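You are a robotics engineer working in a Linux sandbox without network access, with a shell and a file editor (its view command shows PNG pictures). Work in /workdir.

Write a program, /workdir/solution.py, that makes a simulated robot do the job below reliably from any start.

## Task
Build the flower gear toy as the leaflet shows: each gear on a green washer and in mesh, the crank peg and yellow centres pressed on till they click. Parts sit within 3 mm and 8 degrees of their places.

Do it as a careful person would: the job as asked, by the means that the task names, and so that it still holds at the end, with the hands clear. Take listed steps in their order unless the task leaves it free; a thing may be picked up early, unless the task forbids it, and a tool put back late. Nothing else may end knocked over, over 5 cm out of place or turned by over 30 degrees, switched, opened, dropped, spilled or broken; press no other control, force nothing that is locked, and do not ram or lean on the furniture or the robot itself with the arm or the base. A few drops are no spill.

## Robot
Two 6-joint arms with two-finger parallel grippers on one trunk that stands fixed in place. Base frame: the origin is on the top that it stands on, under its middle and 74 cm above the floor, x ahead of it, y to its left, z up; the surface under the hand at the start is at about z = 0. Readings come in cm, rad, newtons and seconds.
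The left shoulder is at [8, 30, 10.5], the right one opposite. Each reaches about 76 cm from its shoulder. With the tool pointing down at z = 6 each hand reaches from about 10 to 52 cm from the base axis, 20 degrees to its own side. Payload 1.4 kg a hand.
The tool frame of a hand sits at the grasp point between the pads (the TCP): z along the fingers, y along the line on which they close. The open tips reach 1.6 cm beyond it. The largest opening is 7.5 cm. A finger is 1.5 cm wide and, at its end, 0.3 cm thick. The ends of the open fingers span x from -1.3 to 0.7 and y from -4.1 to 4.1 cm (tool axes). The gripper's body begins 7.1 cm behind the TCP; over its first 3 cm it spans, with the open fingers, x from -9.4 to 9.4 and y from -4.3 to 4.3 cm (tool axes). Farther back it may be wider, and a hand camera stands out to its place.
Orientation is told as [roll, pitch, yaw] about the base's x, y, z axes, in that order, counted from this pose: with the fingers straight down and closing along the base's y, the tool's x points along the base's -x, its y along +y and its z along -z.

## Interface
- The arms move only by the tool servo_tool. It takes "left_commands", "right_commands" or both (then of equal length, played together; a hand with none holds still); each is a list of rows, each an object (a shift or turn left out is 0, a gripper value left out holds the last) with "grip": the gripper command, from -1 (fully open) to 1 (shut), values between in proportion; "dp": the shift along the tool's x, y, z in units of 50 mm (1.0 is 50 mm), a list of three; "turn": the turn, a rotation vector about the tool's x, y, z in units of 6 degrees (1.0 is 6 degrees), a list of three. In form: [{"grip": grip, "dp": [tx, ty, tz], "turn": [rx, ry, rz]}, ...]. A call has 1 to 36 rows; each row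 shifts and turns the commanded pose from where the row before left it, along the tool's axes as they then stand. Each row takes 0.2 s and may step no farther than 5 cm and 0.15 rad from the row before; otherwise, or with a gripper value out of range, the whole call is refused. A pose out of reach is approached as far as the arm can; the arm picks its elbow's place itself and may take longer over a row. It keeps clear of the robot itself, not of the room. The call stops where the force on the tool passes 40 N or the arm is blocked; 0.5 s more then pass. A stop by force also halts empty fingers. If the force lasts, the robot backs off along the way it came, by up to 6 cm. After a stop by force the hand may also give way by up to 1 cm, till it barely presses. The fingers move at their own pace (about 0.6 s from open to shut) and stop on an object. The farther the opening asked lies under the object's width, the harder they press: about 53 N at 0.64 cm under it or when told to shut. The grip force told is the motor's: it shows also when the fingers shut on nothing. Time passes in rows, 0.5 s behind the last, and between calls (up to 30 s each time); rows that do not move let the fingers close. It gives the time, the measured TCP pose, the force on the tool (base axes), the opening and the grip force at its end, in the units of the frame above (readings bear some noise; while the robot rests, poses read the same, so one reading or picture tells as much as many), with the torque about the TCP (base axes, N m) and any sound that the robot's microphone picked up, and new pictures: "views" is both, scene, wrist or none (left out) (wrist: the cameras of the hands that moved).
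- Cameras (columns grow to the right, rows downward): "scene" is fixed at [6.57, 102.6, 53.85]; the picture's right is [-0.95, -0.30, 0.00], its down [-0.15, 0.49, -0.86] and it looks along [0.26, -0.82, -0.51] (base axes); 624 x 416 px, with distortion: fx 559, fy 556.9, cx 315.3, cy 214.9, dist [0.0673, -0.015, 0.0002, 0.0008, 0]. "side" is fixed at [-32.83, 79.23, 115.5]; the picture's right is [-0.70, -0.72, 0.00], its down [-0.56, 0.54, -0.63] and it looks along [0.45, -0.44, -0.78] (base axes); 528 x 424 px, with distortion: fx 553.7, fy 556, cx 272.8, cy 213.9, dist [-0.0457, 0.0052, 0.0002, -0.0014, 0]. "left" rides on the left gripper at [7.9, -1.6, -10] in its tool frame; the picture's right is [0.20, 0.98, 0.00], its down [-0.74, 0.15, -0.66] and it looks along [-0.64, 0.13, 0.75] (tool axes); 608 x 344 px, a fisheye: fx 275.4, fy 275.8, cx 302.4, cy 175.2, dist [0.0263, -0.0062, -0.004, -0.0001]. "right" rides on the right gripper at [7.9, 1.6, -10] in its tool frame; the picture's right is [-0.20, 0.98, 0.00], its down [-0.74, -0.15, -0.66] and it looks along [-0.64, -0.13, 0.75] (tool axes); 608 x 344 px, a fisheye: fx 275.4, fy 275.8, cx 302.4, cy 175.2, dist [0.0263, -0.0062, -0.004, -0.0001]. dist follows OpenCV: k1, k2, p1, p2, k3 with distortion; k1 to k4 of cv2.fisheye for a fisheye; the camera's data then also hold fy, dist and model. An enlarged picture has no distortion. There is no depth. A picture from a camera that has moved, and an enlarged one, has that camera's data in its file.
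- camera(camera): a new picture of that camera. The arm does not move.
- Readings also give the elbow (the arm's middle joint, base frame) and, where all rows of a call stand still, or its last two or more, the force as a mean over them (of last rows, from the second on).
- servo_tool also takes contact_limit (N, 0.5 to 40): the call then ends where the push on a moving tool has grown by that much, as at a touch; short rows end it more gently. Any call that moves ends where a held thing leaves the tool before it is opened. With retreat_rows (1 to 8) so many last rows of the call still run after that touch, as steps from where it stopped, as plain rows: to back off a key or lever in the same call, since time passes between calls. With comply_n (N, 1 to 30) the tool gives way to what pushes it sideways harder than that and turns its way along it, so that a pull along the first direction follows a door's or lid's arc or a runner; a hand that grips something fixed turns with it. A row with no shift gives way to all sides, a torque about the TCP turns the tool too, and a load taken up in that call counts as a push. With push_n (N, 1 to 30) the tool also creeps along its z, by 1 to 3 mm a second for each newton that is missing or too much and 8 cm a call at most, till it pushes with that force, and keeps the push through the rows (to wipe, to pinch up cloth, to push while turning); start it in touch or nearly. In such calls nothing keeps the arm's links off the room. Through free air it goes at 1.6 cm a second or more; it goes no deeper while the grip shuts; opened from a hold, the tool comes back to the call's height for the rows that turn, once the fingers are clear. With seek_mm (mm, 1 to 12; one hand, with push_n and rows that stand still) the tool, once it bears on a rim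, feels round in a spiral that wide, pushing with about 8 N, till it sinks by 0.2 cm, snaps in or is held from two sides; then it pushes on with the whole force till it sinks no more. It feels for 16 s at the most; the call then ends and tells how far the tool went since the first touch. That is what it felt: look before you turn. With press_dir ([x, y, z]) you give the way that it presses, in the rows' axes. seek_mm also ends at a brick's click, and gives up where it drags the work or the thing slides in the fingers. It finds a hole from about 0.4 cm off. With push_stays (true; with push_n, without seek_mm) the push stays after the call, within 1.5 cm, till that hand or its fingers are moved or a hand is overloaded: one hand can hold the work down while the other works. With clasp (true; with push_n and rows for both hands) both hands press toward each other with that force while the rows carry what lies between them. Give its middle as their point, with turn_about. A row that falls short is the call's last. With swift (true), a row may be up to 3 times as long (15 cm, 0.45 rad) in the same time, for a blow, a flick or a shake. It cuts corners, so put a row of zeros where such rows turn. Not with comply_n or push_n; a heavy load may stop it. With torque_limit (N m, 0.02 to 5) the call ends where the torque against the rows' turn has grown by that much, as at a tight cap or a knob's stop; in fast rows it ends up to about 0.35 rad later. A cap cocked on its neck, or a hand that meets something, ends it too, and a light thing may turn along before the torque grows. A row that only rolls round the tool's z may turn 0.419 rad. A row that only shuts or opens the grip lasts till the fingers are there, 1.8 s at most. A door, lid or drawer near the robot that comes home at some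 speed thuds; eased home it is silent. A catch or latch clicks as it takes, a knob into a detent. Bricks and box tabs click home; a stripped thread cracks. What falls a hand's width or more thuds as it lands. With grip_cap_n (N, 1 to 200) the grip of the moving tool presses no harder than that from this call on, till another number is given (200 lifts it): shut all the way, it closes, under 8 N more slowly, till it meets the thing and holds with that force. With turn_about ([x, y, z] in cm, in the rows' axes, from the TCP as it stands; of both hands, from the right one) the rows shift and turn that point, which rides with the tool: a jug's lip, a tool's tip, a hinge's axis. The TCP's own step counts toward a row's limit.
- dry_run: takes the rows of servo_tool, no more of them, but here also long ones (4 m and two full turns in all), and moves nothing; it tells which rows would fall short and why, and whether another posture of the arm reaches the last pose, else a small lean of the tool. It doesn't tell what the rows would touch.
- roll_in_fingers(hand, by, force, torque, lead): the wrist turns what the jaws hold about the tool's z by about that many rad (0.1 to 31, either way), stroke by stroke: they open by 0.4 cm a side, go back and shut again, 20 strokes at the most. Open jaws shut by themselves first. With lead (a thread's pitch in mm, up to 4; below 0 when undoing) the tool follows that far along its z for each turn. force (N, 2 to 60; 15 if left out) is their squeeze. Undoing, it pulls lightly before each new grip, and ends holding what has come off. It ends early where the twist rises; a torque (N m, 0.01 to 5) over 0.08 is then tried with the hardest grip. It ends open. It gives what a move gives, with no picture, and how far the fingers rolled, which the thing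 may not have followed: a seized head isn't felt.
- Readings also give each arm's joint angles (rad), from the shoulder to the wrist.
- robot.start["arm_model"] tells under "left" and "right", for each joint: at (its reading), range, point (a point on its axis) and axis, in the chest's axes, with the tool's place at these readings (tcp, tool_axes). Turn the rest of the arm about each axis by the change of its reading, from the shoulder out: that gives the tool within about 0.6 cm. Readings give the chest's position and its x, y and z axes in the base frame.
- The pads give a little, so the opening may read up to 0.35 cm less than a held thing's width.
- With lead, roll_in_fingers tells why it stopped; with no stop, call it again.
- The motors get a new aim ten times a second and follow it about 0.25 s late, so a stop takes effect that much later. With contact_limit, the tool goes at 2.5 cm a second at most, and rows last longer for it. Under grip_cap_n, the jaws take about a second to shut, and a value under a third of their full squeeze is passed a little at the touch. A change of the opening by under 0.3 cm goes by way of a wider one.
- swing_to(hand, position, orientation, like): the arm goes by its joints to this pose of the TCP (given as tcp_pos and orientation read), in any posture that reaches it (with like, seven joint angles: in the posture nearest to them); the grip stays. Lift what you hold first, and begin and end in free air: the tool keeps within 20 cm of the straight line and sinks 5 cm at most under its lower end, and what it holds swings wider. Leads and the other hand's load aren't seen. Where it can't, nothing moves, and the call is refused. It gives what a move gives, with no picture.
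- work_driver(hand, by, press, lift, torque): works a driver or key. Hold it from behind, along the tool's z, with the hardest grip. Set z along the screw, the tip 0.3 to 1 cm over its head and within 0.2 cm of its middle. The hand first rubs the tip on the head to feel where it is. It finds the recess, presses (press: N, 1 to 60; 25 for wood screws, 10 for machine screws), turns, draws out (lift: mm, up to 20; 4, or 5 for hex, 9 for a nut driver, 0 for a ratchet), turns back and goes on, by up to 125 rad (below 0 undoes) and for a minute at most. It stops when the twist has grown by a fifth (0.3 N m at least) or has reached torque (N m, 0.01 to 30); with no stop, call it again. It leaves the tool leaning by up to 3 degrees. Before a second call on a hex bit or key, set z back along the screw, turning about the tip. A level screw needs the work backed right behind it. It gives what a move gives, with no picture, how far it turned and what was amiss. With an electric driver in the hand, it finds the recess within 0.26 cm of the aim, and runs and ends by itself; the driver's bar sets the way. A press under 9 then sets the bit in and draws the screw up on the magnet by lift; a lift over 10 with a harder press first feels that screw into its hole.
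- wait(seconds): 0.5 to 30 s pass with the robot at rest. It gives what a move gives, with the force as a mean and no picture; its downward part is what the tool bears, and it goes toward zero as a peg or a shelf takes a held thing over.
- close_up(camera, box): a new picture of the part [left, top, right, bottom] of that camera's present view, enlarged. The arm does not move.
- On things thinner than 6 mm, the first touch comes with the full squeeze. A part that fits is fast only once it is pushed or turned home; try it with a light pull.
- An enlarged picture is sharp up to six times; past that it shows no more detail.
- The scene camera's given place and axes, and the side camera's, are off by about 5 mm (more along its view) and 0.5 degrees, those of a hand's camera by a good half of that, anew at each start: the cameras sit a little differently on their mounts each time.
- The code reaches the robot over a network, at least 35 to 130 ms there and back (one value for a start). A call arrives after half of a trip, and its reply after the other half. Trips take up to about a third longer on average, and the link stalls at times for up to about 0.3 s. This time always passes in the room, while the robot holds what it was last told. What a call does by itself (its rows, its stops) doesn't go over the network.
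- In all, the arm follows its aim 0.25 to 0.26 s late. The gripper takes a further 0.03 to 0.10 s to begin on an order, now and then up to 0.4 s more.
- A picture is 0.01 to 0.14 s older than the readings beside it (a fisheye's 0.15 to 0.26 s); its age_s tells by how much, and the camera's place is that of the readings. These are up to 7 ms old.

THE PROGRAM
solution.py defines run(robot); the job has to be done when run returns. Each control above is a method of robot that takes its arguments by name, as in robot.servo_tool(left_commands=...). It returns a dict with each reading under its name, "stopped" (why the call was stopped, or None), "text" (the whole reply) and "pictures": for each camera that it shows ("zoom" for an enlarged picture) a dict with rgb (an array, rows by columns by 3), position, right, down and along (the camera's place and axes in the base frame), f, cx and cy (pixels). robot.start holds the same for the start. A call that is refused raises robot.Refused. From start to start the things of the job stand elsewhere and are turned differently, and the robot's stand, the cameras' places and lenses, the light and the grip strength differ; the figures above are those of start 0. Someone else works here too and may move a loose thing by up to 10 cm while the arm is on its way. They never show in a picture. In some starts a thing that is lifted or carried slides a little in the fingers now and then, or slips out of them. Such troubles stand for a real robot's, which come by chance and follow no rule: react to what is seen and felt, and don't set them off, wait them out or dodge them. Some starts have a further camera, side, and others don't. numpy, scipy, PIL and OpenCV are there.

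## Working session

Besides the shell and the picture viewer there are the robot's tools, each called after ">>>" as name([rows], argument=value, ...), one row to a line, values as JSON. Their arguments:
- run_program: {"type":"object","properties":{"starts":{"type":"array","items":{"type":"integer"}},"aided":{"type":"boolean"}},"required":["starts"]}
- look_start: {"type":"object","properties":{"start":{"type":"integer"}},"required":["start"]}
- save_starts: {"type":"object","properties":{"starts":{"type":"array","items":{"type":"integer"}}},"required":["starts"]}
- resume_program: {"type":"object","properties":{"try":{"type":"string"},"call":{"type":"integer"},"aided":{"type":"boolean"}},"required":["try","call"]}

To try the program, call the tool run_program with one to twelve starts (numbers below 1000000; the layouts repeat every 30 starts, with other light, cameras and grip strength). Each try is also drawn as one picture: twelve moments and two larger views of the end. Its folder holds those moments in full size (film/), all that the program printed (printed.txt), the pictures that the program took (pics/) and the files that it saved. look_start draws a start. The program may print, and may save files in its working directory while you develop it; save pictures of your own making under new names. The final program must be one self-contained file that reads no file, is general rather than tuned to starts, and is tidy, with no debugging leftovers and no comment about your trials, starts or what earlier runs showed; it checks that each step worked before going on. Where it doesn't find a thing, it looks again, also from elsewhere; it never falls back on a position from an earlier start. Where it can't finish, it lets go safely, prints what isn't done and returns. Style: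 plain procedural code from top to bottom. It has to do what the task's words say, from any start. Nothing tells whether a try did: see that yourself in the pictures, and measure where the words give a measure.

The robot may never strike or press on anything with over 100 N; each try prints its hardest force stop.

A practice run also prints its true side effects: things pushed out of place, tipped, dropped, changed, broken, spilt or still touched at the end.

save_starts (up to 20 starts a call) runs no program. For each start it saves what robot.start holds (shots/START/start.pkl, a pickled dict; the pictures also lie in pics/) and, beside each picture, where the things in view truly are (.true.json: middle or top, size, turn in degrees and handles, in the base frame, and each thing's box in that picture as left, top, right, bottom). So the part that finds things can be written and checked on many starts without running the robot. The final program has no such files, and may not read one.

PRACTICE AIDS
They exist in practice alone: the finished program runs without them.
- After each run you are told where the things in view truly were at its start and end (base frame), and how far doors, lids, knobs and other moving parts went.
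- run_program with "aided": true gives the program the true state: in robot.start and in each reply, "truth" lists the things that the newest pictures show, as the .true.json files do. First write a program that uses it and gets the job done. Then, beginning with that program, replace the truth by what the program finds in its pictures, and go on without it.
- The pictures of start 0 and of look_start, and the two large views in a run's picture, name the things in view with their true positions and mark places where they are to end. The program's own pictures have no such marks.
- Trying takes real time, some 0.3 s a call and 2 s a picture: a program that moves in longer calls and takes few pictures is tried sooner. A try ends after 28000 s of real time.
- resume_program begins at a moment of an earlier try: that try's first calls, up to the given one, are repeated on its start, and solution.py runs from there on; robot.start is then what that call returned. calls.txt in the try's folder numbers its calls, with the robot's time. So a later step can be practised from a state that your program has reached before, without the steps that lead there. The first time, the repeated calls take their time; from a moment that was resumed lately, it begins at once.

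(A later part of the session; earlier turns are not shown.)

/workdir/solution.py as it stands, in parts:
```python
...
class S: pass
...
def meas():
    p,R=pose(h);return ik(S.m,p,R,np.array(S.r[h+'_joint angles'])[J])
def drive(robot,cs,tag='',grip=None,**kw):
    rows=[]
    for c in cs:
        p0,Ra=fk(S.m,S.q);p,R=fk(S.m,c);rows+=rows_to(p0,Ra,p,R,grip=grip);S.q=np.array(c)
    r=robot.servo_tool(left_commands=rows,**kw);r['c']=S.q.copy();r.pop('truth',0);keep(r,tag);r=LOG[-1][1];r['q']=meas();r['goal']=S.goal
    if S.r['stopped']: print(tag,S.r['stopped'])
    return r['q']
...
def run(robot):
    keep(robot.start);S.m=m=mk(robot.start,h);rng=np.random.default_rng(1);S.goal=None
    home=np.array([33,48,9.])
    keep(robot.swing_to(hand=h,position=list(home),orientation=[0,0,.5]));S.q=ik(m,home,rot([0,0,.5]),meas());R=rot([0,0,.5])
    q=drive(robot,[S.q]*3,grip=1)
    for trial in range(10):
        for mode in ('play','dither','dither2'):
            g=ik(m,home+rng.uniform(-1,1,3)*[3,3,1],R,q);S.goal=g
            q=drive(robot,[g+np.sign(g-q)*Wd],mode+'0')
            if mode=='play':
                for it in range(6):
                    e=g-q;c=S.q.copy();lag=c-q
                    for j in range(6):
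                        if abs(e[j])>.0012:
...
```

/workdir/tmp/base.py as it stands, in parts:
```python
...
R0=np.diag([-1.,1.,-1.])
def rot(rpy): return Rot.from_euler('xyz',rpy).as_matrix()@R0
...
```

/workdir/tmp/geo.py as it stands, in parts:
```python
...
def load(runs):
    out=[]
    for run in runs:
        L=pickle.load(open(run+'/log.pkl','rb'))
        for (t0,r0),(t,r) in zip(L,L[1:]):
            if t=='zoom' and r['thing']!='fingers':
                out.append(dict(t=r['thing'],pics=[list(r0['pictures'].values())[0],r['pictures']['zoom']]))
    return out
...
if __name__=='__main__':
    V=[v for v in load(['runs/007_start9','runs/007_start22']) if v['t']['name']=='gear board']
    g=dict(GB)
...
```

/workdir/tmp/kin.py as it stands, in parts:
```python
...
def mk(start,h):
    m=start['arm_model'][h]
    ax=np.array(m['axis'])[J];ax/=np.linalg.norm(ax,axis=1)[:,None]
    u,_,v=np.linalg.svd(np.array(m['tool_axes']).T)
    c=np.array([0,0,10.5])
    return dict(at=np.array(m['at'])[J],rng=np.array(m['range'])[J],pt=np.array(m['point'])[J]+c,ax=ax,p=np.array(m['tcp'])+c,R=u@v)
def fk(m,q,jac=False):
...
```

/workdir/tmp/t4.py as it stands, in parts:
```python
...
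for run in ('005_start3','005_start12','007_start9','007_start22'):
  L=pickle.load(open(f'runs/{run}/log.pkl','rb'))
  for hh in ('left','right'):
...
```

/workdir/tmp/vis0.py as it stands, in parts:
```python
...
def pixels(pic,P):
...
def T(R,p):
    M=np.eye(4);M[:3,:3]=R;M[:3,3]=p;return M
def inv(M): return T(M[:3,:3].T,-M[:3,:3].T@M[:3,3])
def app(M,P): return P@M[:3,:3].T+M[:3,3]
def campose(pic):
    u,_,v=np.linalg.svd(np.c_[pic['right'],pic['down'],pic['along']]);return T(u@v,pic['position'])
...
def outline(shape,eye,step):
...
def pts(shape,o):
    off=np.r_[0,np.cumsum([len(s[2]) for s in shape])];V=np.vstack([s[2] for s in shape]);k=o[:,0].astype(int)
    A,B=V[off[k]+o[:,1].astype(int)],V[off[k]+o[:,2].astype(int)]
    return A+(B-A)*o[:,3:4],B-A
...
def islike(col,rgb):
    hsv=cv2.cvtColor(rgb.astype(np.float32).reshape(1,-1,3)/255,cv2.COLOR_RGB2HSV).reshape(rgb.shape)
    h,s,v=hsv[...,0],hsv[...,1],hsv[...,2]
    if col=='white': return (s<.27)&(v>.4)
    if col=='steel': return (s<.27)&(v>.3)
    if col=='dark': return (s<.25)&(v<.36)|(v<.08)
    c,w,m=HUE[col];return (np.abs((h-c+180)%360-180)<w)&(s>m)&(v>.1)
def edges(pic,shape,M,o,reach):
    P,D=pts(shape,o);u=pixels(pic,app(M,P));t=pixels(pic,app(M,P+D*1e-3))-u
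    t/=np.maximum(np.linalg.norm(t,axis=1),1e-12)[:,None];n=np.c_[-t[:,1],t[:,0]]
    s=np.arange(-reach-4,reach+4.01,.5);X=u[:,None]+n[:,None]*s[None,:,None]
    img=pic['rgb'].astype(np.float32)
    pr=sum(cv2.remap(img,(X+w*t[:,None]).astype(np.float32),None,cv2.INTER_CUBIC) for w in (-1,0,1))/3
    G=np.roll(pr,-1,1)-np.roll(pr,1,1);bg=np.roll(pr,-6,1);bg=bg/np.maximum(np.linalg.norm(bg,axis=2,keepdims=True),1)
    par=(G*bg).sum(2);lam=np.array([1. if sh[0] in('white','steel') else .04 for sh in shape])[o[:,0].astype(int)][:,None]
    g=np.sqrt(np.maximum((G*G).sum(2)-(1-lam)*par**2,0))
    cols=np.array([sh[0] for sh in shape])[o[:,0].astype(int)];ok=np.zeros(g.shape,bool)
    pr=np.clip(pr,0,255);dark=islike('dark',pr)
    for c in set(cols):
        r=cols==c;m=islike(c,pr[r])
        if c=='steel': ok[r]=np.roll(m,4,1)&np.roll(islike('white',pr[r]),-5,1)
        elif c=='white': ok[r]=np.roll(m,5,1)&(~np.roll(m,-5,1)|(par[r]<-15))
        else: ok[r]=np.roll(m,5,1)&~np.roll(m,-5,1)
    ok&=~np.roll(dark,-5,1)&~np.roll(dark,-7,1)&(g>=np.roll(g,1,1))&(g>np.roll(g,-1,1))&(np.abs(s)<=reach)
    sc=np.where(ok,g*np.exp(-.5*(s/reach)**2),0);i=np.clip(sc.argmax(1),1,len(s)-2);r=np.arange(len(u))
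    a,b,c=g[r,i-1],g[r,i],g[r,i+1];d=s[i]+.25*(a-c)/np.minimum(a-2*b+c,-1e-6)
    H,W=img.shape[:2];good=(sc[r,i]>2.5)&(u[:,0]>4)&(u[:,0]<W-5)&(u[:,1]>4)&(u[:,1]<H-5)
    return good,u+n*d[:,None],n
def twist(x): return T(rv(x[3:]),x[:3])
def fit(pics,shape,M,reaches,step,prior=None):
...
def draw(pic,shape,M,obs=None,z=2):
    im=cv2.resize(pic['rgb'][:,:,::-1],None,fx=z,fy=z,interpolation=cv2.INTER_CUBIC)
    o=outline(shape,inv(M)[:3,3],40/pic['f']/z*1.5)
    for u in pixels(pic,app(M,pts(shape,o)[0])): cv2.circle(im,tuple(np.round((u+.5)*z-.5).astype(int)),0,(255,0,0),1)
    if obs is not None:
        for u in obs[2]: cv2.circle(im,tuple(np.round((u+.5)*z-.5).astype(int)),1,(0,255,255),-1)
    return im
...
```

>>> run_program(starts=[13], aided=true)

```text
start 13: the program ran to its end; ended at 428 s after 172 calls; force stops 0; side effects: none; picture: runs/009_start13/film.png
truly, at the start (base frame, cm): gear board middle [23.1, 1.7, 2.9], turned -170.0 degrees; leaf washer middle [40.1, -36.7, 0.5], turned -139.0 degrees; petal gear middle [35.8, 44.5, 1.0], turned 19.0 degrees; leaf washer middle [34.6, -18.2, 0.5], turned 45.0 degrees; petal gear middle [30.5, 28.4, 1.0], turned 72.0 degrees; leaf washer middle [17.1, -28.3, 0.5], turned 87.0 degrees; petal gear middle [50.8, 32.9, 1.0], turned 107.0 degrees; leaf washer middle [44.5, 1.7, 0.5], turned -37.0 degrees; petal gear middle [42.6, 12.5, 1.0], turned 6.0 degrees; leaf washer middle [10.3, -11.5, 0.5], turned -32.0 degrees; petal gear middle [14.5, 18.8, 1.0], turned 109.0 degrees; flower centre middle [38.2, -31.2, 0.6], turned 70.0 degrees; flower centre middle [38.9, -12.8, 0.6], turned -117.0 degrees; flower centre middle [40.2, -17.7, 0.6], turned -82.0 degrees; flower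 centre middle [32.7, 14.5, 0.6], turned -47.0 degrees; flower centre middle [30.3, -31.7, 0.6], turned -103.0 degrees
truly, at the end (base frame, cm): gear board middle [23.1, 1.7, 2.9], turned -170.0 degrees; leaf washer middle [40.1, -36.7, 0.5], turned -139.0 degrees; petal gear middle [35.8, 44.5, 1.0], turned 19.0 degrees; leaf washer middle [34.6, -18.2, 0.5], turned 45.0 degrees; petal gear middle [30.5, 28.4, 1.0], turned 72.0 degrees; leaf washer middle [17.1, -28.3, 0.5], turned 87.0 degrees; petal gear middle [50.8, 32.9, 1.0], turned 107.0 degrees; leaf washer middle [44.5, 1.7, 0.5], turned -37.0 degrees; petal gear middle [42.6, 12.5, 1.0], turned 6.0 degrees; leaf washer middle [10.3, -11.5, 0.5], turned -32.0 degrees; petal gear middle [14.5, 18.8, 1.0], turned 109.0 degrees; flower centre middle [38.2, -31.2, 0.6], turned 70.0 degrees; flower centre middle [38.9, -12.8, 0.6], turned -117.0 degrees; flower centre middle [40.2, -17.7, 0.6], turned -82.0 degrees; flower centre middle [32.7, 14.5, 0.6], turned -47.0 degrees; flower centre middle [30.3, -31.7, 0.6], turned -103.0 degrees
.14, 0.03, 1.26] [-0.02, 0.06, -0.02] [  5.  15.   9. -12.   5.  -3.]
0.5 [33.08, 48.11, 1.56] [-0.004, -0.012, 0.508] [-0.25, 0.11, 3.89] [-0.03, 0.0, -0.05] [  4.  21.  16. -26.   5.  -4.]
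0 [33.1, 48.08, 1.52] [-0.004, -0.012, 0.508] [-0.13, 0.63, 6.83] [-0.07, 0.0, -0.02] [  3.  28.  26. -42.   5.  -5.]
-0.5 [33.11, 48.13, 1.49] [-0.004, -0.012, 0.508] [1.19, 1.26, 11.08] [-0.04, 0.0, -0.01] [  4.  34.  37. -59.   5.  -4.]
-1 [33.11, 48.12, 1.46] [-0.002, -0.012, 0.508] [2.1, 1.61, 14.84] [-0.03, -0.03, -0.04] [  3.  42.  46. -76.   3.  -5.]
-2 [33.08, 48.11, 1.37] [-0.002, -0.017, 0.508] [1.5, 1.49, 19.19] [-0.05, -0.05, -0.03] [   4.   63.   54. -101.    3.   -4.]
-3 [33.01, 48.19, 1.33] [-0.002, -0.021, 0.51] [1.16, 0.68, 23.89] [-0.08, 0.1, -0.04] [   7.   85.   65. -129.    4.   -3.]
-1 [33.06, 48.13, 1.46] [-0.002, -0.021, 0.508] [0.89, 1.13, 13.25] [-0.08, 0.07, 0.0] [  5.  51.  33. -64.   4.  -3.]
1 [33.01, 48.06, 1.58] [-0.002, -0.019, 0.508] [-1.52, -0.92, 0.82] [0.01, -0.06, -0.02] [ 4. 23. -7.  2.  3. -4.]
3 [32.84, 48.01, 2.61] [-0.004, 0.002, 0.511] [-1.19, -0.88, -1.33] [0.01, 0.01, 0.0] [  6.  -2. -14.  13.   4.  -5.]
5 416.6 [32.9, 48.05, 1.52] [-0.002, -0.012, 0.51] [0.37, 0.49, 4.78] [0.5, 0.3, 6.9] None
10 419.6 [32.89, 48.07, 1.47] [-0.002, -0.012, 0.51] [1.25, 1.04, 10.5] [1.9, 2.0, 10.8] None
20 422.6 [32.91, 48.03, 1.4] [-0.002, -0.016, 0.51] [1.34, 1.15, 18.4] [0.7, 1.2, 19.1] None
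time_s: 422.6
left_tcp_pos: [32.91, 48.03, 1.4]
left_orientation: [-0.002, -0.016, 0.51]
left_wrist_force: [0.7, 1.2, 19.1]
left_mean force: [1.34, 1.15, 18.4]
left_torque: [-0.05, -0.03, 0.0]
left_grip_width: 0.02
left_finger_force: 38.5
left_joint angles: [-0.583, 0.424, 0.0, 1.756, 0.946, 1.567, -0.073]
left_elbow: [16.72, 37.29, 34.65]
right_tcp_pos: [39.85, -29.46, 12.04]
right_orientation: [0.01, 0.021, -0.005]
right_wrist_force: [-0.2, 0.2, 0.0]
right_mean force: [0.18, -0.09, -0.04]
right_torque: [0.0, -0.01, -0.02]
right_grip_width: 7.52
right_finger_force: 0.0
right_joint angles: [0.009, 0.456, 0.0, 1.286, 1.422, 1.56, 0.014]
right_elbow: [19.5, -29.97, 33.88]
left joints allow a turn about the tool's z of: [2.094, -2.094]
chest position: [0.01, 0.01, 10.49]
chest axes: [[1.0, 0.0, 0.0002], [0.0, 1.0, 0.0003], [-0.0002, -0.0003, 1.0]]
30 425.6 [32.73, 47.93, 1.14] [-0.002, -0.014, 0.51] [0.38, 0.72, 27.33] [0.2, 0.4, 28.8] None
[32.73, 47.93, 1.14] [-0.002, -0.014, 0.51] [0.54, 0.87, 29.02]
[32.79, 48.03, 1.58] [-0.002, -0.019, 0.511] None
```

```bash
cd /workdir; head -4 runs/009_start13/printed.txt; cat > tmp/t5.py <<'E'
import pickle,sys;sys.path.insert(0,'tmp')
from kin import *
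from collections import defaultdict
np.set_printoptions(precision=2,suppress=True,linewidth=200)
L=pickle.load(open(sys.argv[1]+'/log.pkl','rb'));m=mk(L[0][1],'left');D=defaultdict(list)
for tag,r in L:
    if r.get('goal') is not None:
        e=(fk(m,r['q'])[0]-fk(m,r['goal'])[0])*10;a=.5
        D[tag].append(np.r_[e[0]*np.cos(a)+e[1]*np.sin(a),e[1]*np.cos(a)-e[0]*np.sin(a),e[2],(r['q']-r['goal'])*1e3])
for k,v in D.items():
    v=np.array(v);print(k.ljust(10),'mean',v.mean(0),'sd',v.std(0),'lat',np.sort(np.hypot(v[:,0],v[:,1]))[[0,2,5,7,9]])
E
python3 tmp/t5.py runs/009_start13
```

```text
3 [33.0, 48.3, 3.62] [-0.004, -0.014, 0.508] [0.03, 0.29, 0.94] [-0.04, 0.03, -0.06] [10. 13.  9. -9.  5.  2.]
2 [33.08, 48.19, 2.64] [-0.004, -0.01, 0.508] [-0.28, 0.43, 1.05] [-0.01, 0.03, -0.02] [  6.  11.  13. -14.   5.  -2.]
1.5 [33.08, 48.09, 2.13] [-0.004, -0.012, 0.508] [-0.23, -0.03, 1.1] [-0.01, -0.01, -0.05] [  4.  15.   7. -10.   5.  -4.]
1 [33.08, 48.14, 1.68] [-0.004, -0.012, 0.508] [-0.14, 0.03, 1.26] [-0.02, 0.06, -0.02] [  5.  15.   9. -12.   5.  -3.]
play0      mean [-0.58  1.03 -0.75 -2.63 -0.97  4.47 -2.95  2.59  4.97] sd [1.42 1.18 1.32 3.17 7.09 9.9  5.06 2.05 3.89] lat [0.41 0.82 1.9  2.53 4.11]
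play1      mean [-0.42  0.29 -0.76 -1.62 -0.21  3.36 -2.13 -1.23 -0.02] sd [1.52 0.44 0.88 1.23 5.23 6.83 2.44 0.95 3.15] lat [0.1  0.65 0.92 2.09 3.53]
play2      mean [ 0.71  0.22  0.45 -0.14 -0.59 -1.67 -1.21  0.66 -0.34] sd [1.49 0.29 1.15 0.96 3.78 6.55 2.13 1.31 3.2 ] lat [0.2  0.28 1.57 2.08 3.32]
play3      mean [-0.51 -0.41 -0.21  0.34 -0.1   1.28  0.85 -1.29  0.75] sd [1.69 0.81 1.54 2.43 3.3  6.53 1.5  2.06 3.96] lat [0.26 0.92 1.28 2.1  4.8 ]
play4      mean [-0.52 -0.2  -0.04  0.88 -1.    1.74  0.35  1.21  1.38] sd [0.98 0.49 1.4  1.93 2.19 6.24 5.63 2.2  2.  ] lat [0.05 0.39 0.7  1.39 2.35]
play5      mean [-0.11  0.26 -0.38 -1.03 -0.39  2.08 -1.84 -0.75 -0.43] sd [0.77 0.62 0.67 2.3  2.12 3.83 2.76 1.55 2.11] lat [0.24 0.44 0.59 1.31 2.29]
play6      mean [ 0.43  0.12  0.15 -0.46 -0.11 -0.72 -1.07 -0.01  1.24] sd [1.28 0.61 1.05 1.87 1.86 5.71 3.04 1.97 2.6 ] lat [0.46 0.62 1.07 1.47 2.72]
dither0    mean [-0.25 -0.09 -0.55 -0.8  -0.78  3.34 -2.92 -0.09  5.71] sd [1.09 1.53 0.65 4.2  4.58 5.49 3.57 3.3  4.46] lat [0.63 1.05 2.09 2.35 2.97]
dither_1   mean [-1.2   0.29 -0.76 -1.64 -2.23  6.33 -1.98  0.7   5.36] sd [0.97 0.39 0.92 2.02 3.33 5.36 3.89 1.95 3.11] lat [0.16 0.82 1.29 2.09 2.78]
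dither_2   mean [ 0.03 -0.38  0.63  0.18 -2.92  1.03 -0.95 -1.61  0.38] sd [1.11 0.83 1.14 2.51 2.75 4.38 4.11 2.06 2.16] lat [0.55 0.83 1.39 1.95 2.1 ]
dither_3   mean [ 0.31  0.45 -0.09 -0.88  1.83 -2.04  0.59  0.72 -0.48] sd [1.51 0.82 1.42 2.02 3.61 7.   4.2  1.84 2.82] lat [0.31 0.71 1.34 1.95 3.75]
dither20   mean [-0.39 -1.19 -0.82  2.25 -2.05  6.23 -4.77 -0.78  6.95] sd [0.96 1.63 1.38 4.93 5.82 5.3  4.62 1.72 3.58] lat [0.67 1.3  1.81 2.32 3.92]
dither2_1  mean [-0.87  0.57 -0.31 -2.6  -0.94  2.97  0.37 -0.04  5.1 ] sd [0.95 0.82 1.31 2.53 1.65 5.46 4.65 1.36 4.02] lat [0.72 1.   1.22 2.13 2.95]
dither2_2  mean [ 0.34 -0.12 -0.26  0.29  0.35  0.34 -1.81  0.08  1.79] sd [1.54 0.65 1.14 2.01 3.51 5.44 3.39 1.6  1.83] lat [0.48 0.66 1.5  2.01 3.11]
dither2_3  mean [-0.29  0.32  0.27 -1.28 -1.87  1.26 -0.24 -0.71 -0.88] sd [1.16 0.71 1.55 2.36 4.54 6.25 3.26 1.63 3.1 ] lat [0.48 0.77 1.42 1.74 2.34]
```

```bash
cd /workdir; python3 - <<'E'
s=open('solution.py').read()
s=s[:s.index("    for trial in range(10):")]+'''    for j in range(5):
        q0=meas();p0=np.array(S.r['left_tcp_pos']);Jm=fk(m,q0,True)[2][:3,j];c0=S.q.copy();out=[]
        for sgn,n in ((1,22),(-1,30)):
            for i in range(n):
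                c=S.q.copy();c[j]+=sgn*.0015
                q=drive(robot,[c]);d=np.array(S.r['left_tcp_pos'])-p0
                out.append('%.1f'%(1e3*d@Jm/(Jm@Jm)))
            out.append('|')
        print('joint',j,'lag0 %.1f'%(1e3*(c0-q0)[j]),' '.join(out),'others',np.round((q-q0)*1e3))
'''
open('solution.py','w').write(s)
E
```

```text
(no output)
```

>>> run_program(starts=[13])

```text
start 13: the program ran to its end; ended at 215 s after 262 calls; force stops 0; side effects: none; picture: runs/010_start13/film.png
truly, at the start (base frame, cm): gear board middle [23.1, 1.7, 2.9], turned -170.0 degrees; leaf washer middle [40.1, -36.7, 0.5], turned -139.0 degrees; petal gear middle [35.8, 44.5, 1.0], turned 19.0 degrees; leaf washer middle [34.6, -18.2, 0.5], turned 45.0 degrees; petal gear middle [30.5, 28.4, 1.0], turned 72.0 degrees; leaf washer middle [17.1, -28.3, 0.5], turned 87.0 degrees; petal gear middle [50.8, 32.9, 1.0], turned 107.0 degrees; leaf washer middle [44.5, 1.7, 0.5], turned -37.0 degrees; petal gear middle [42.6, 12.5, 1.0], turned 6.0 degrees; leaf washer middle [10.3, -11.5, 0.5], turned -32.0 degrees; petal gear middle [14.5, 18.8, 1.0], turned 109.0 degrees; flower centre middle [38.2, -31.2, 0.6], turned 70.0 degrees; flower centre middle [38.9, -12.8, 0.6], turned -117.0 degrees; flower centre middle [40.2, -17.7, 0.6], turned -82.0 degrees; flower centre middle [32.7, 14.5, 0.6], turned -47.0 degrees; flower centre middle [30.3, -31.7, 0.6], turned -103.0 degrees
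truly, at the end (base frame, cm): gear board middle [23.1, 1.7, 2.9], turned -170.0 degrees; leaf washer middle [40.1, -36.7, 0.5], turned -139.0 degrees; petal gear middle [35.8, 44.5, 1.0], turned 19.0 degrees; leaf washer middle [34.6, -18.2, 0.5], turned 45.0 degrees; petal gear middle [30.5, 28.4, 1.0], turned 72.0 degrees; leaf washer middle [17.1, -28.3, 0.5], turned 87.0 degrees; petal gear middle [50.8, 32.9, 1.0], turned 107.0 degrees; leaf washer middle [44.5, 1.7, 0.5], turned -37.0 degrees; petal gear middle [42.6, 12.5, 1.0], turned 6.0 degrees; leaf washer middle [10.3, -11.5, 0.5], turned -32.0 degrees; petal gear middle [14.5, 18.8, 1.0], turned 109.0 degrees; flower centre middle [38.2, -31.2, 0.6], turned 70.0 degrees; flower centre middle [38.9, -12.8, 0.6], turned -117.0 degrees; flower centre middle [40.2, -17.7, 0.6], turned -82.0 degrees; flower centre middle [32.7, 14.5, 0.6], turned -47.0 degrees; flower centre middle [30.3, -31.7, 0.6], turned -103.0 degrees
joint 0 lag0 1.6 0.9 0.9 0.9 1.5 2.7 2.7 5.5 10.0 10.0 13.5 14.5 15.3 15.3 18.6 19.7 19.9 23.5 24.2 24.4 27.6 27.7 30.6 | 32.2 30.4 30.4 28.7 28.1 28.1 27.1 27.2 25.9 25.9 25.7 23.1 19.6 18.4 14.9 14.3 9.7 8.0 7.6 7.4 5.4 3.8 1.5 -1.0 -3.5 -4.6 -4.5 -5.8 -6.5 -6.6 | others [-6. -5.  5. -1.  0. -8.]
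joint 1 lag0 -6.9 0.0 0.3 -0.4 -0.0 -0.0 0.3 -0.1 0.3 0.5 1.7 3.3 8.2 8.1 8.2 8.2 13.6 13.7 14.0 14.0 15.4 16.7 16.7 | 17.0 16.3 15.7 15.6 15.7 15.0 15.4 15.3 14.6 15.2 15.2 14.9 14.9 14.9 14.1 14.6 13.9 12.9 12.9 12.9 12.3 12.3 10.7 3.0 3.0 1.0 0.7 -5.6 -5.6 -5.6 | others [-4. -1. -6.  0.  1. -1.]
joint 2 lag0 4.5 -0.3 -0.3 -0.7 -0.5 -0.0 0.6 0.6 5.8 5.1 5.3 11.4 12.0 17.0 16.8 19.6 20.0 19.6 23.2 29.0 28.6 29.0 29.1 | 28.9 29.7 29.1 27.5 27.4 27.1 26.6 22.5 22.4 21.3 21.7 21.9 15.7 14.3 14.7 14.8 5.7 5.2 5.0 1.3 1.5 1.5 1.6 1.4 0.9 0.3 -1.0 -6.1 -9.6 -9.9 | others [ 0. -8. -5. -0. -1.  0.]
joint 3 lag0 -2.4 -1.9 -1.1 1.9 -0.1 -0.9 5.2 3.6 3.6 3.6 3.6 8.6 8.2 8.2 10.5 8.5 8.6 8.3 8.3 19.0 22.0 21.4 23.0 | 23.5 23.0 20.8 20.7 21.3 21.3 21.5 21.6 18.1 21.3 19.5 14.4 14.7 14.7 14.4 14.3 8.9 9.4 9.7 3.9 4.4 3.2 4.2 1.5 0.9 -1.3 -1.0 -3.7 -8.4 -7.7 | others [-2. -3. -2. -6.  0.  0.]
joint 4 lag0 -1.4 0.0 -0.8 -0.8 -0.8 -0.3 -0.8 -1.6 1.4 7.7 3.8 5.2 4.3 6.7 7.0 9.2 10.2 10.7 10.7 14.7 17.9 18.6 18.6 | 18.6 16.1 17.7 17.4 14.4 16.4 16.1 15.7 18.6 18.7 17.1 14.9 12.7 13.1 15.2 13.9 8.3 11.1 11.1 4.9 5.7 6.0 6.4 2.4 2.9 2.9 -0.8 -0.8 -5.3 -5.6 | others [ 2. -1. -3. -6. -1.  1.]
```

```bash
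cd /workdir; cat > tmp/col.py <<'E'
import pickle,sys,json;sys.path.insert(0,'tmp')
from vis0 import *
from collections import defaultdict
np.set_printoptions(precision=2,suppress=True,linewidth=200)
def hsv(a): return cv2.cvtColor(np.float32(a).reshape(1,-1,3)/255,cv2.COLOR_RGB2HSV).reshape(a.shape)
D=defaultdict(list);Wd=[];th=[]
for s in range(30):
    d=pickle.load(open(f'shots/{s}/start.pkl','rb'))
    for c,pic in d['pictures'].items():
        a=pic['rgb'].astype(float);H=hsv(a)
        m=(H[...,0]>18)&(H[...,0]<52)&(H[...,1]>.33)&(H[...,1]<.75)&(H[...,2]>.3)
        w=np.median(a[m],0);Wd.append(np.r_[w,hsv(w[None])[0],m.mean()])
        n=a*np.array([180,143,92])/w;H=hsv(n)
        if c in('left','right') and s<20: th.append(cv2.resize(np.clip(n,0,255).astype(np.uint8)[:,:,::-1],None,fx=.4,fy=.4,interpolation=cv2.INTER_AREA))
        D['wood'].append(H[m][::40])
        for t in json.load(open(f'shots/{s}/pics/000_{c}.true.json'))['things']:
            if 'box' not in t: continue
            l,u,r,b=t['box']
            if l<0 or u<0 or r>a.shape[1] or b>a.shape[0]: continue
            k=.4 if t['name']=='gear board' else .3
            p=H[int(u+k*(b-u)):int(b-k*(b-u))+1,int(l+k*(r-l)):int(r-k*(r-l))+1].reshape(-1,3)
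            name=t['name']
            if name=='petal gear':
                hh=np.median((p[:,0]+60)%360)-60
                name+=str(t['size'][0])+('r' if -15<hh<40 else 'b')
            if np.median(p[:,1])>.2 or name=='gear board': D[name].append(p[np.random.randint(len(p),size=30)])
Wd=np.array(Wd);print(np.percentile(Wd,[0,5,50,95,100],axis=0))
for k,v in D.items():
    v=np.vstack(v);v[:,0]=(v[:,0]+60)%360-60;print(k,len(v),*[np.percentile(v[:,i],[1,5,25,50,75,95,99]) for i in range(3)])
cv2.imwrite('tmp/a.png',np.vstack([np.hstack(th[i:i+8]) for i in range(0,40,8)]))
E
python3 tmp/col.py
cat > tmp/fing.py <<'E'
from geo import *
import vis0
old=vis0.islike
def isl(col,rgb):
    if col=='finger': return old('dark',rgb)
    if col=='dark': return np.zeros(rgb.shape[:-1],bool)
    return old(col,rgb)
vis0.islike=isl
src=open('tmp/vis0.py').read()
exec(src[src.index('def edges'):src.index('def twist')].replace("in('white','steel')","in('white','steel','finger')"),vis0.__dict__)
from base import rot,R0
V=[]
for run in ('007_start9','007_start22'):
    L=pickle.load(open(f'runs/{run}/log.pkl','rb'))
    for (t0,r0),(t,r) in zip(L,L[1:]):
        if t=='zoom' and r['thing']=='fingers':
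            h=r0['cmd'][0];pic=r['pictures']['zoom']
            V.append(dict(pics=[pic],w=r0[h+'_grip_width'],M=inv(campose(pic))@T(rot(r0[h+'_orientation'])@R0,r0[h+'_tcp_pos']),key=run+h))
def fingers(g,w):
    P=np.array([(-.7,0,-1.6),(-.7,g['t0'],-1.6),(g['b0'],0,-1.6),(g['b0'],g['u0'],-1.6),(g['f1'],0,.4),(g['f1'],g['t1'],.4),(g['b1'],0,.4),(g['b1'],g['u1'],.4)])+[0,w/2+g['dy'],0]
    return [('finger',0,P),('finger',0,P*[1,-1,1])]
from scipy.optimize import least_squares
g=dict(t0=.3,b0=0.,u0=.25,f1=-.7,t1=.7,b1=1.3,u1=.5,dy=0.);K=list(g);keys=sorted({v['key'] for v in V})
Ms={k:[v['M'] for v in V if v['key']==k][0] for k in keys};M0=dict(Ms)
for reach in (25,15,8,4,3,3):
    for v in V:
        sh=fingers(g,v['w']);o=outline(sh,inv(Ms[v['key']])[:3,3],.03);good,e,n=vis0.edges(v['pics'][0],sh,Ms[v['key']],o,reach);v['o']=(o[good],e[good],n[good])
    def res(z):
        gg=dict(zip(K,z));out=[]
        for v in V:
            i=len(K)+6*keys.index(v['key']);o,e,n=v['o'];out.append(((pixels(v['pics'][0],app(M0[v['key']]@twist(z[i:i+6]),pts(fingers(gg,v['w']),o)[0]))-e)*n).sum(1))
        t=z[len(K):].reshape(-1,6)
        return np.r_[np.concatenate(out),(z[:len(K)]-[g[k] for k in K])*3,t[:,3:].ravel()*1500,t[:,:3].ravel()]
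    z=least_squares(res,np.r_[[g[k] for k in K],np.zeros(24)],loss='soft_l1').x;g=dict(zip(K,z))
    for i,k in enumerate(keys): Ms[k]=M0[k]@twist(z[len(K)+6*i:][:6])
print({k:round(float(x),3) for k,x in g.items()},np.median(abs(res(z))));print(z[len(K):].reshape(-1,6))
cv2.imwrite('tmp/b.png',np.hstack([draw(v['pics'][0],fingers(g,v['w']),Ms[v['key']],z=1)[150:] for v in (V[0],V[4],V[7])]))
E
python3 tmp/fing.py
```

```text
[[131.   101.    62.    30.59   0.37   0.51   0.18]
 [148.75 119.95  79.9   31.8    0.4    0.58   0.23]
 [184.   151.   102.    35.44   0.45   0.72   0.43]
 [216.05 176.1  120.05  39.09   0.51   0.85   0.56]
 [239.   189.   131.    41.61   0.53   0.94   0.6 ]]
wood 282176 [25.12 32.24 33.95 34.89 35.77 37.07 39.64] [0.38 0.42 0.46 0.48 0.51 0.54 0.7 ] [0.39 0.49 0.63 0.71 0.76 0.86 0.93]
gear board 1830 [  3.47  32.37  36.38  39.19  42.73  61.75 110.01] [0.01 0.05 0.12 0.14 0.16 0.22 0.38] [0.   0.23 0.73 0.86 0.91 0.96 0.99]
leaf washer 10080 [ 75.76  93.42 105.35 109.8  113.18 116.54 120.  ] [0.3  0.37 0.47 0.51 0.56 0.8  1.  ] [0.15 0.21 0.39 0.52 0.59 0.7  0.78]
petal gear6.7r 2280 [ 0.    2.    3.3   4.18  5.13  8.22 30.29] [0.35 0.58 0.71 0.76 0.82 0.93 1.  ] [0.18 0.36 0.53 0.69 0.78 0.86 0.91]
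petal gear4.7b 1860 [216.58 220.05 221.84 223.07 224.9  228.85 238.57] [0.15 0.32 0.51 0.59 0.66 0.76 0.94] [0.19 0.26 0.35 0.43 0.55 0.72 0.82]
petal gear5.7b 1650 [-21.92 -20.18 -17.9  -16.58 -15.06 -12.25   5.83] [0.34 0.4  0.47 0.52 0.58 0.66 0.75] [0.28 0.42 0.57 0.71 0.83 0.92 1.04]
petal gear4.7r 2010 [15.49 19.13 20.73 21.93 23.69 26.91 32.82] [0.32 0.55 0.73 0.82 0.9  0.98 1.  ] [0.2  0.37 0.53 0.63 0.77 0.91 1.01]
flower centre 10290 [41.46 43.11 45.42 46.96 48.95 54.58 57.77] [0.4  0.51 0.65 0.71 0.78 0.88 0.94] [0.39 0.47 0.64 0.83 0.91 1.04 1.12]
petal gear6.7b 1830 [-15.82 267.14 270.01 272.32 275.24 282.   288.11] [0.22 0.27 0.42 0.5  0.55 0.68 0.79] [0.21 0.25 0.38 0.52 0.58 0.69 0.74]
petal gear5.7r 510 [-17.86 -16.85 -14.92 -12.87 -10.    -5.35  19.75] [0.27 0.35 0.45 0.51 0.59 0.65 0.76] [0.2  0.36 0.5  0.6  0.75 0.89 0.9 ]
crank peg 60 [142.43 142.68 148.92 154.92 158.35 160.81 161.65] [0.35 0.36 0.4  0.47 0.51 0.54 0.55] [0.27 0.29 0.33 0.37 0.46 0.52 0.73]
{'t0': 0.257, 'b0': 0.459, 'u0': 0.25, 'f1': -0.595, 't1': 0.695, 'b1': 2.239, 'u1': 1.083, 'dy': 0.008} 0.44234963760905704
[[ 0.423 -0.39   0.233 -0.012  0.     0.005]
 [ 0.157 -0.106 -0.318  0.002 -0.    -0.005]
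 [ 0.021 -0.409  0.415 -0.022  0.     0.002]
 [ 0.053 -0.251  0.766  0.    -0.    -0.003]]
```

View /workdir/tmp/b.png

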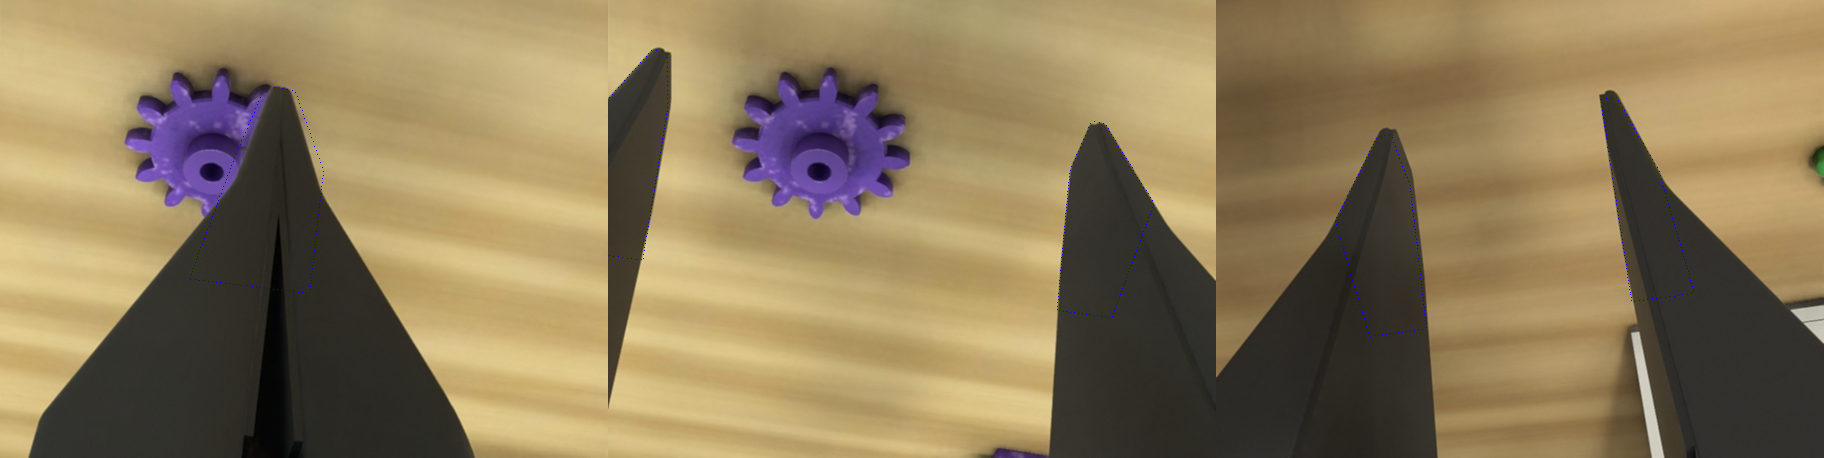

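```bash
cd /workdir; cat > tmp/fing2.py <<'E'
from geo import *
from base import rot,R0
crops=[]
for run in ('007_start9','007_start22'):
    L=pickle.load(open(f'runs/{run}/log.pkl','rb'));rows={}
    for (t0,r0),(t,r) in zip(L,L[1:]):
        if t=='zoom' and r['thing']=='fingers':
            h=r0['cmd'][0];pic=r['pictures']['zoom'];w=r0[h+'_grip_width']
            M=inv(campose(pic))@T(rot(r0[h+'_orientation'])@R0,r0[h+'_tcp_pos']);C=inv(M)
            d=islike('dark',pic['rgb']);out=[]
            for s in (1,-1):
                u=pixels(pic,app(M,np.array([[-.7,s*(w/2+.15),-1.6]])))[0].astype(int)
                x0=max(0,u[0]-45);sub=d[u[1]-50:u[1]+60,x0:u[0]+45];yy,xx=np.nonzero(sub);top=yy.min();sel=yy<top+5
                tip=np.array([xx[sel].mean()+x0,top+u[1]-50])
                ray=C[:3,:3]@np.r_[(tip-[pic['cx'],pic['cy']])/pic['f'],1];P=C[:3,3]+ray*(-1.6-C[2,3])/ray[2];out.append(P[:2])
                if run=='007_start9' and h=='left':
                    t=tip.astype(int);crops.append(cv2.resize(cv2.getRectSubPix(pic['rgb'][:,:,::-1].copy(),(60,110),(float(t[0]),float(t[1]+45))),None,fx=3,fy=3,interpolation=cv2.INTER_CUBIC))
            print(run,h,w,out[0],out[1],'sep-w %.2f'%(out[0][1]-out[1][1]-w),'mid %.2f'%((out[0][1]+out[1][1])/2))
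cv2.imwrite('tmp/a.png',np.clip(np.hstack(crops)*1.8,0,255))
E
python3 tmp/fing2.py
```

```text
007_start9 left 0.0 [-0.445 -0.592] [-0.438 -0.729] sep-w 0.14 mid -0.66
007_start9 left 1.89 [-0.36   0.721] [-0.61  -1.476] sep-w 0.31 mid -0.38
007_start9 left 3.71 [-0.405  1.661] [-0.516 -1.956] sep-w -0.09 mid -0.15
007_start9 left 5.59 [-0.408  2.635] [-0.342 -3.492] sep-w 0.54 mid -0.43
007_start9 left 7.49 [-0.427  3.603] [-0.367 -4.487] sep-w 0.60 mid -0.44
007_start9 right 0.0 [-0.249 -0.302] [-0.249 -0.302] sep-w 0.00 mid -0.30
007_start9 right 1.92 [-0.217  0.838] [-0.242 -1.471] sep-w 0.39 mid -0.32
007_start9 right 3.7 [-0.213  1.775] [-0.24  -2.397] sep-w 0.47 mid -0.31
007_start9 right 5.6 [-0.204  2.775] [-0.262 -3.404] sep-w 0.58 mid -0.31
007_start9 right 7.51 [-0.212  3.743] [-0.247 -4.397] sep-w 0.63 mid -0.33
007_start22 left 0.0 [-0.066 -0.383] [-0.065 -0.39 ] sep-w 0.01 mid -0.39
007_start22 left 1.91 [-0.095  0.756] [-0.09  -1.544] sep-w 0.39 mid -0.39
007_start22 left 3.71 [-0.099  1.661] [-0.094 -2.467] sep-w 0.42 mid -0.40
007_start22 left 5.6 [-0.114  2.622] [-0.084 -3.43 ] sep-w 0.45 mid -0.40
007_start22 left 7.53 [-0.134  3.589] [-0.095 -4.413] sep-w 0.47 mid -0.41
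007_start22 right 0.0 [-0.702 -0.033] [-0.702 -0.033] sep-w 0.00 mid -0.03
007_start22 right 1.89 [-0.703  1.056] [-0.72  -1.103] sep-w 0.27 mid -0.02
007_start22 right 3.69 [-0.683  1.916] [-0.697 -1.992] sep-w 0.22 mid -0.04
007_start22 right 5.61 [-0.705  2.84 ] [-0.711 -2.922] sep-w 0.15 mid -0.04
007_start22 right 7.48 [-0.704  3.764] [-0.725 -3.828] sep-w 0.11 mid -0.03[ WARN:0@0.604] global loadsave.cpp:1063 imwrite_ Unsupported depth image for selected encoder is fallbacked to CV_8U.
```

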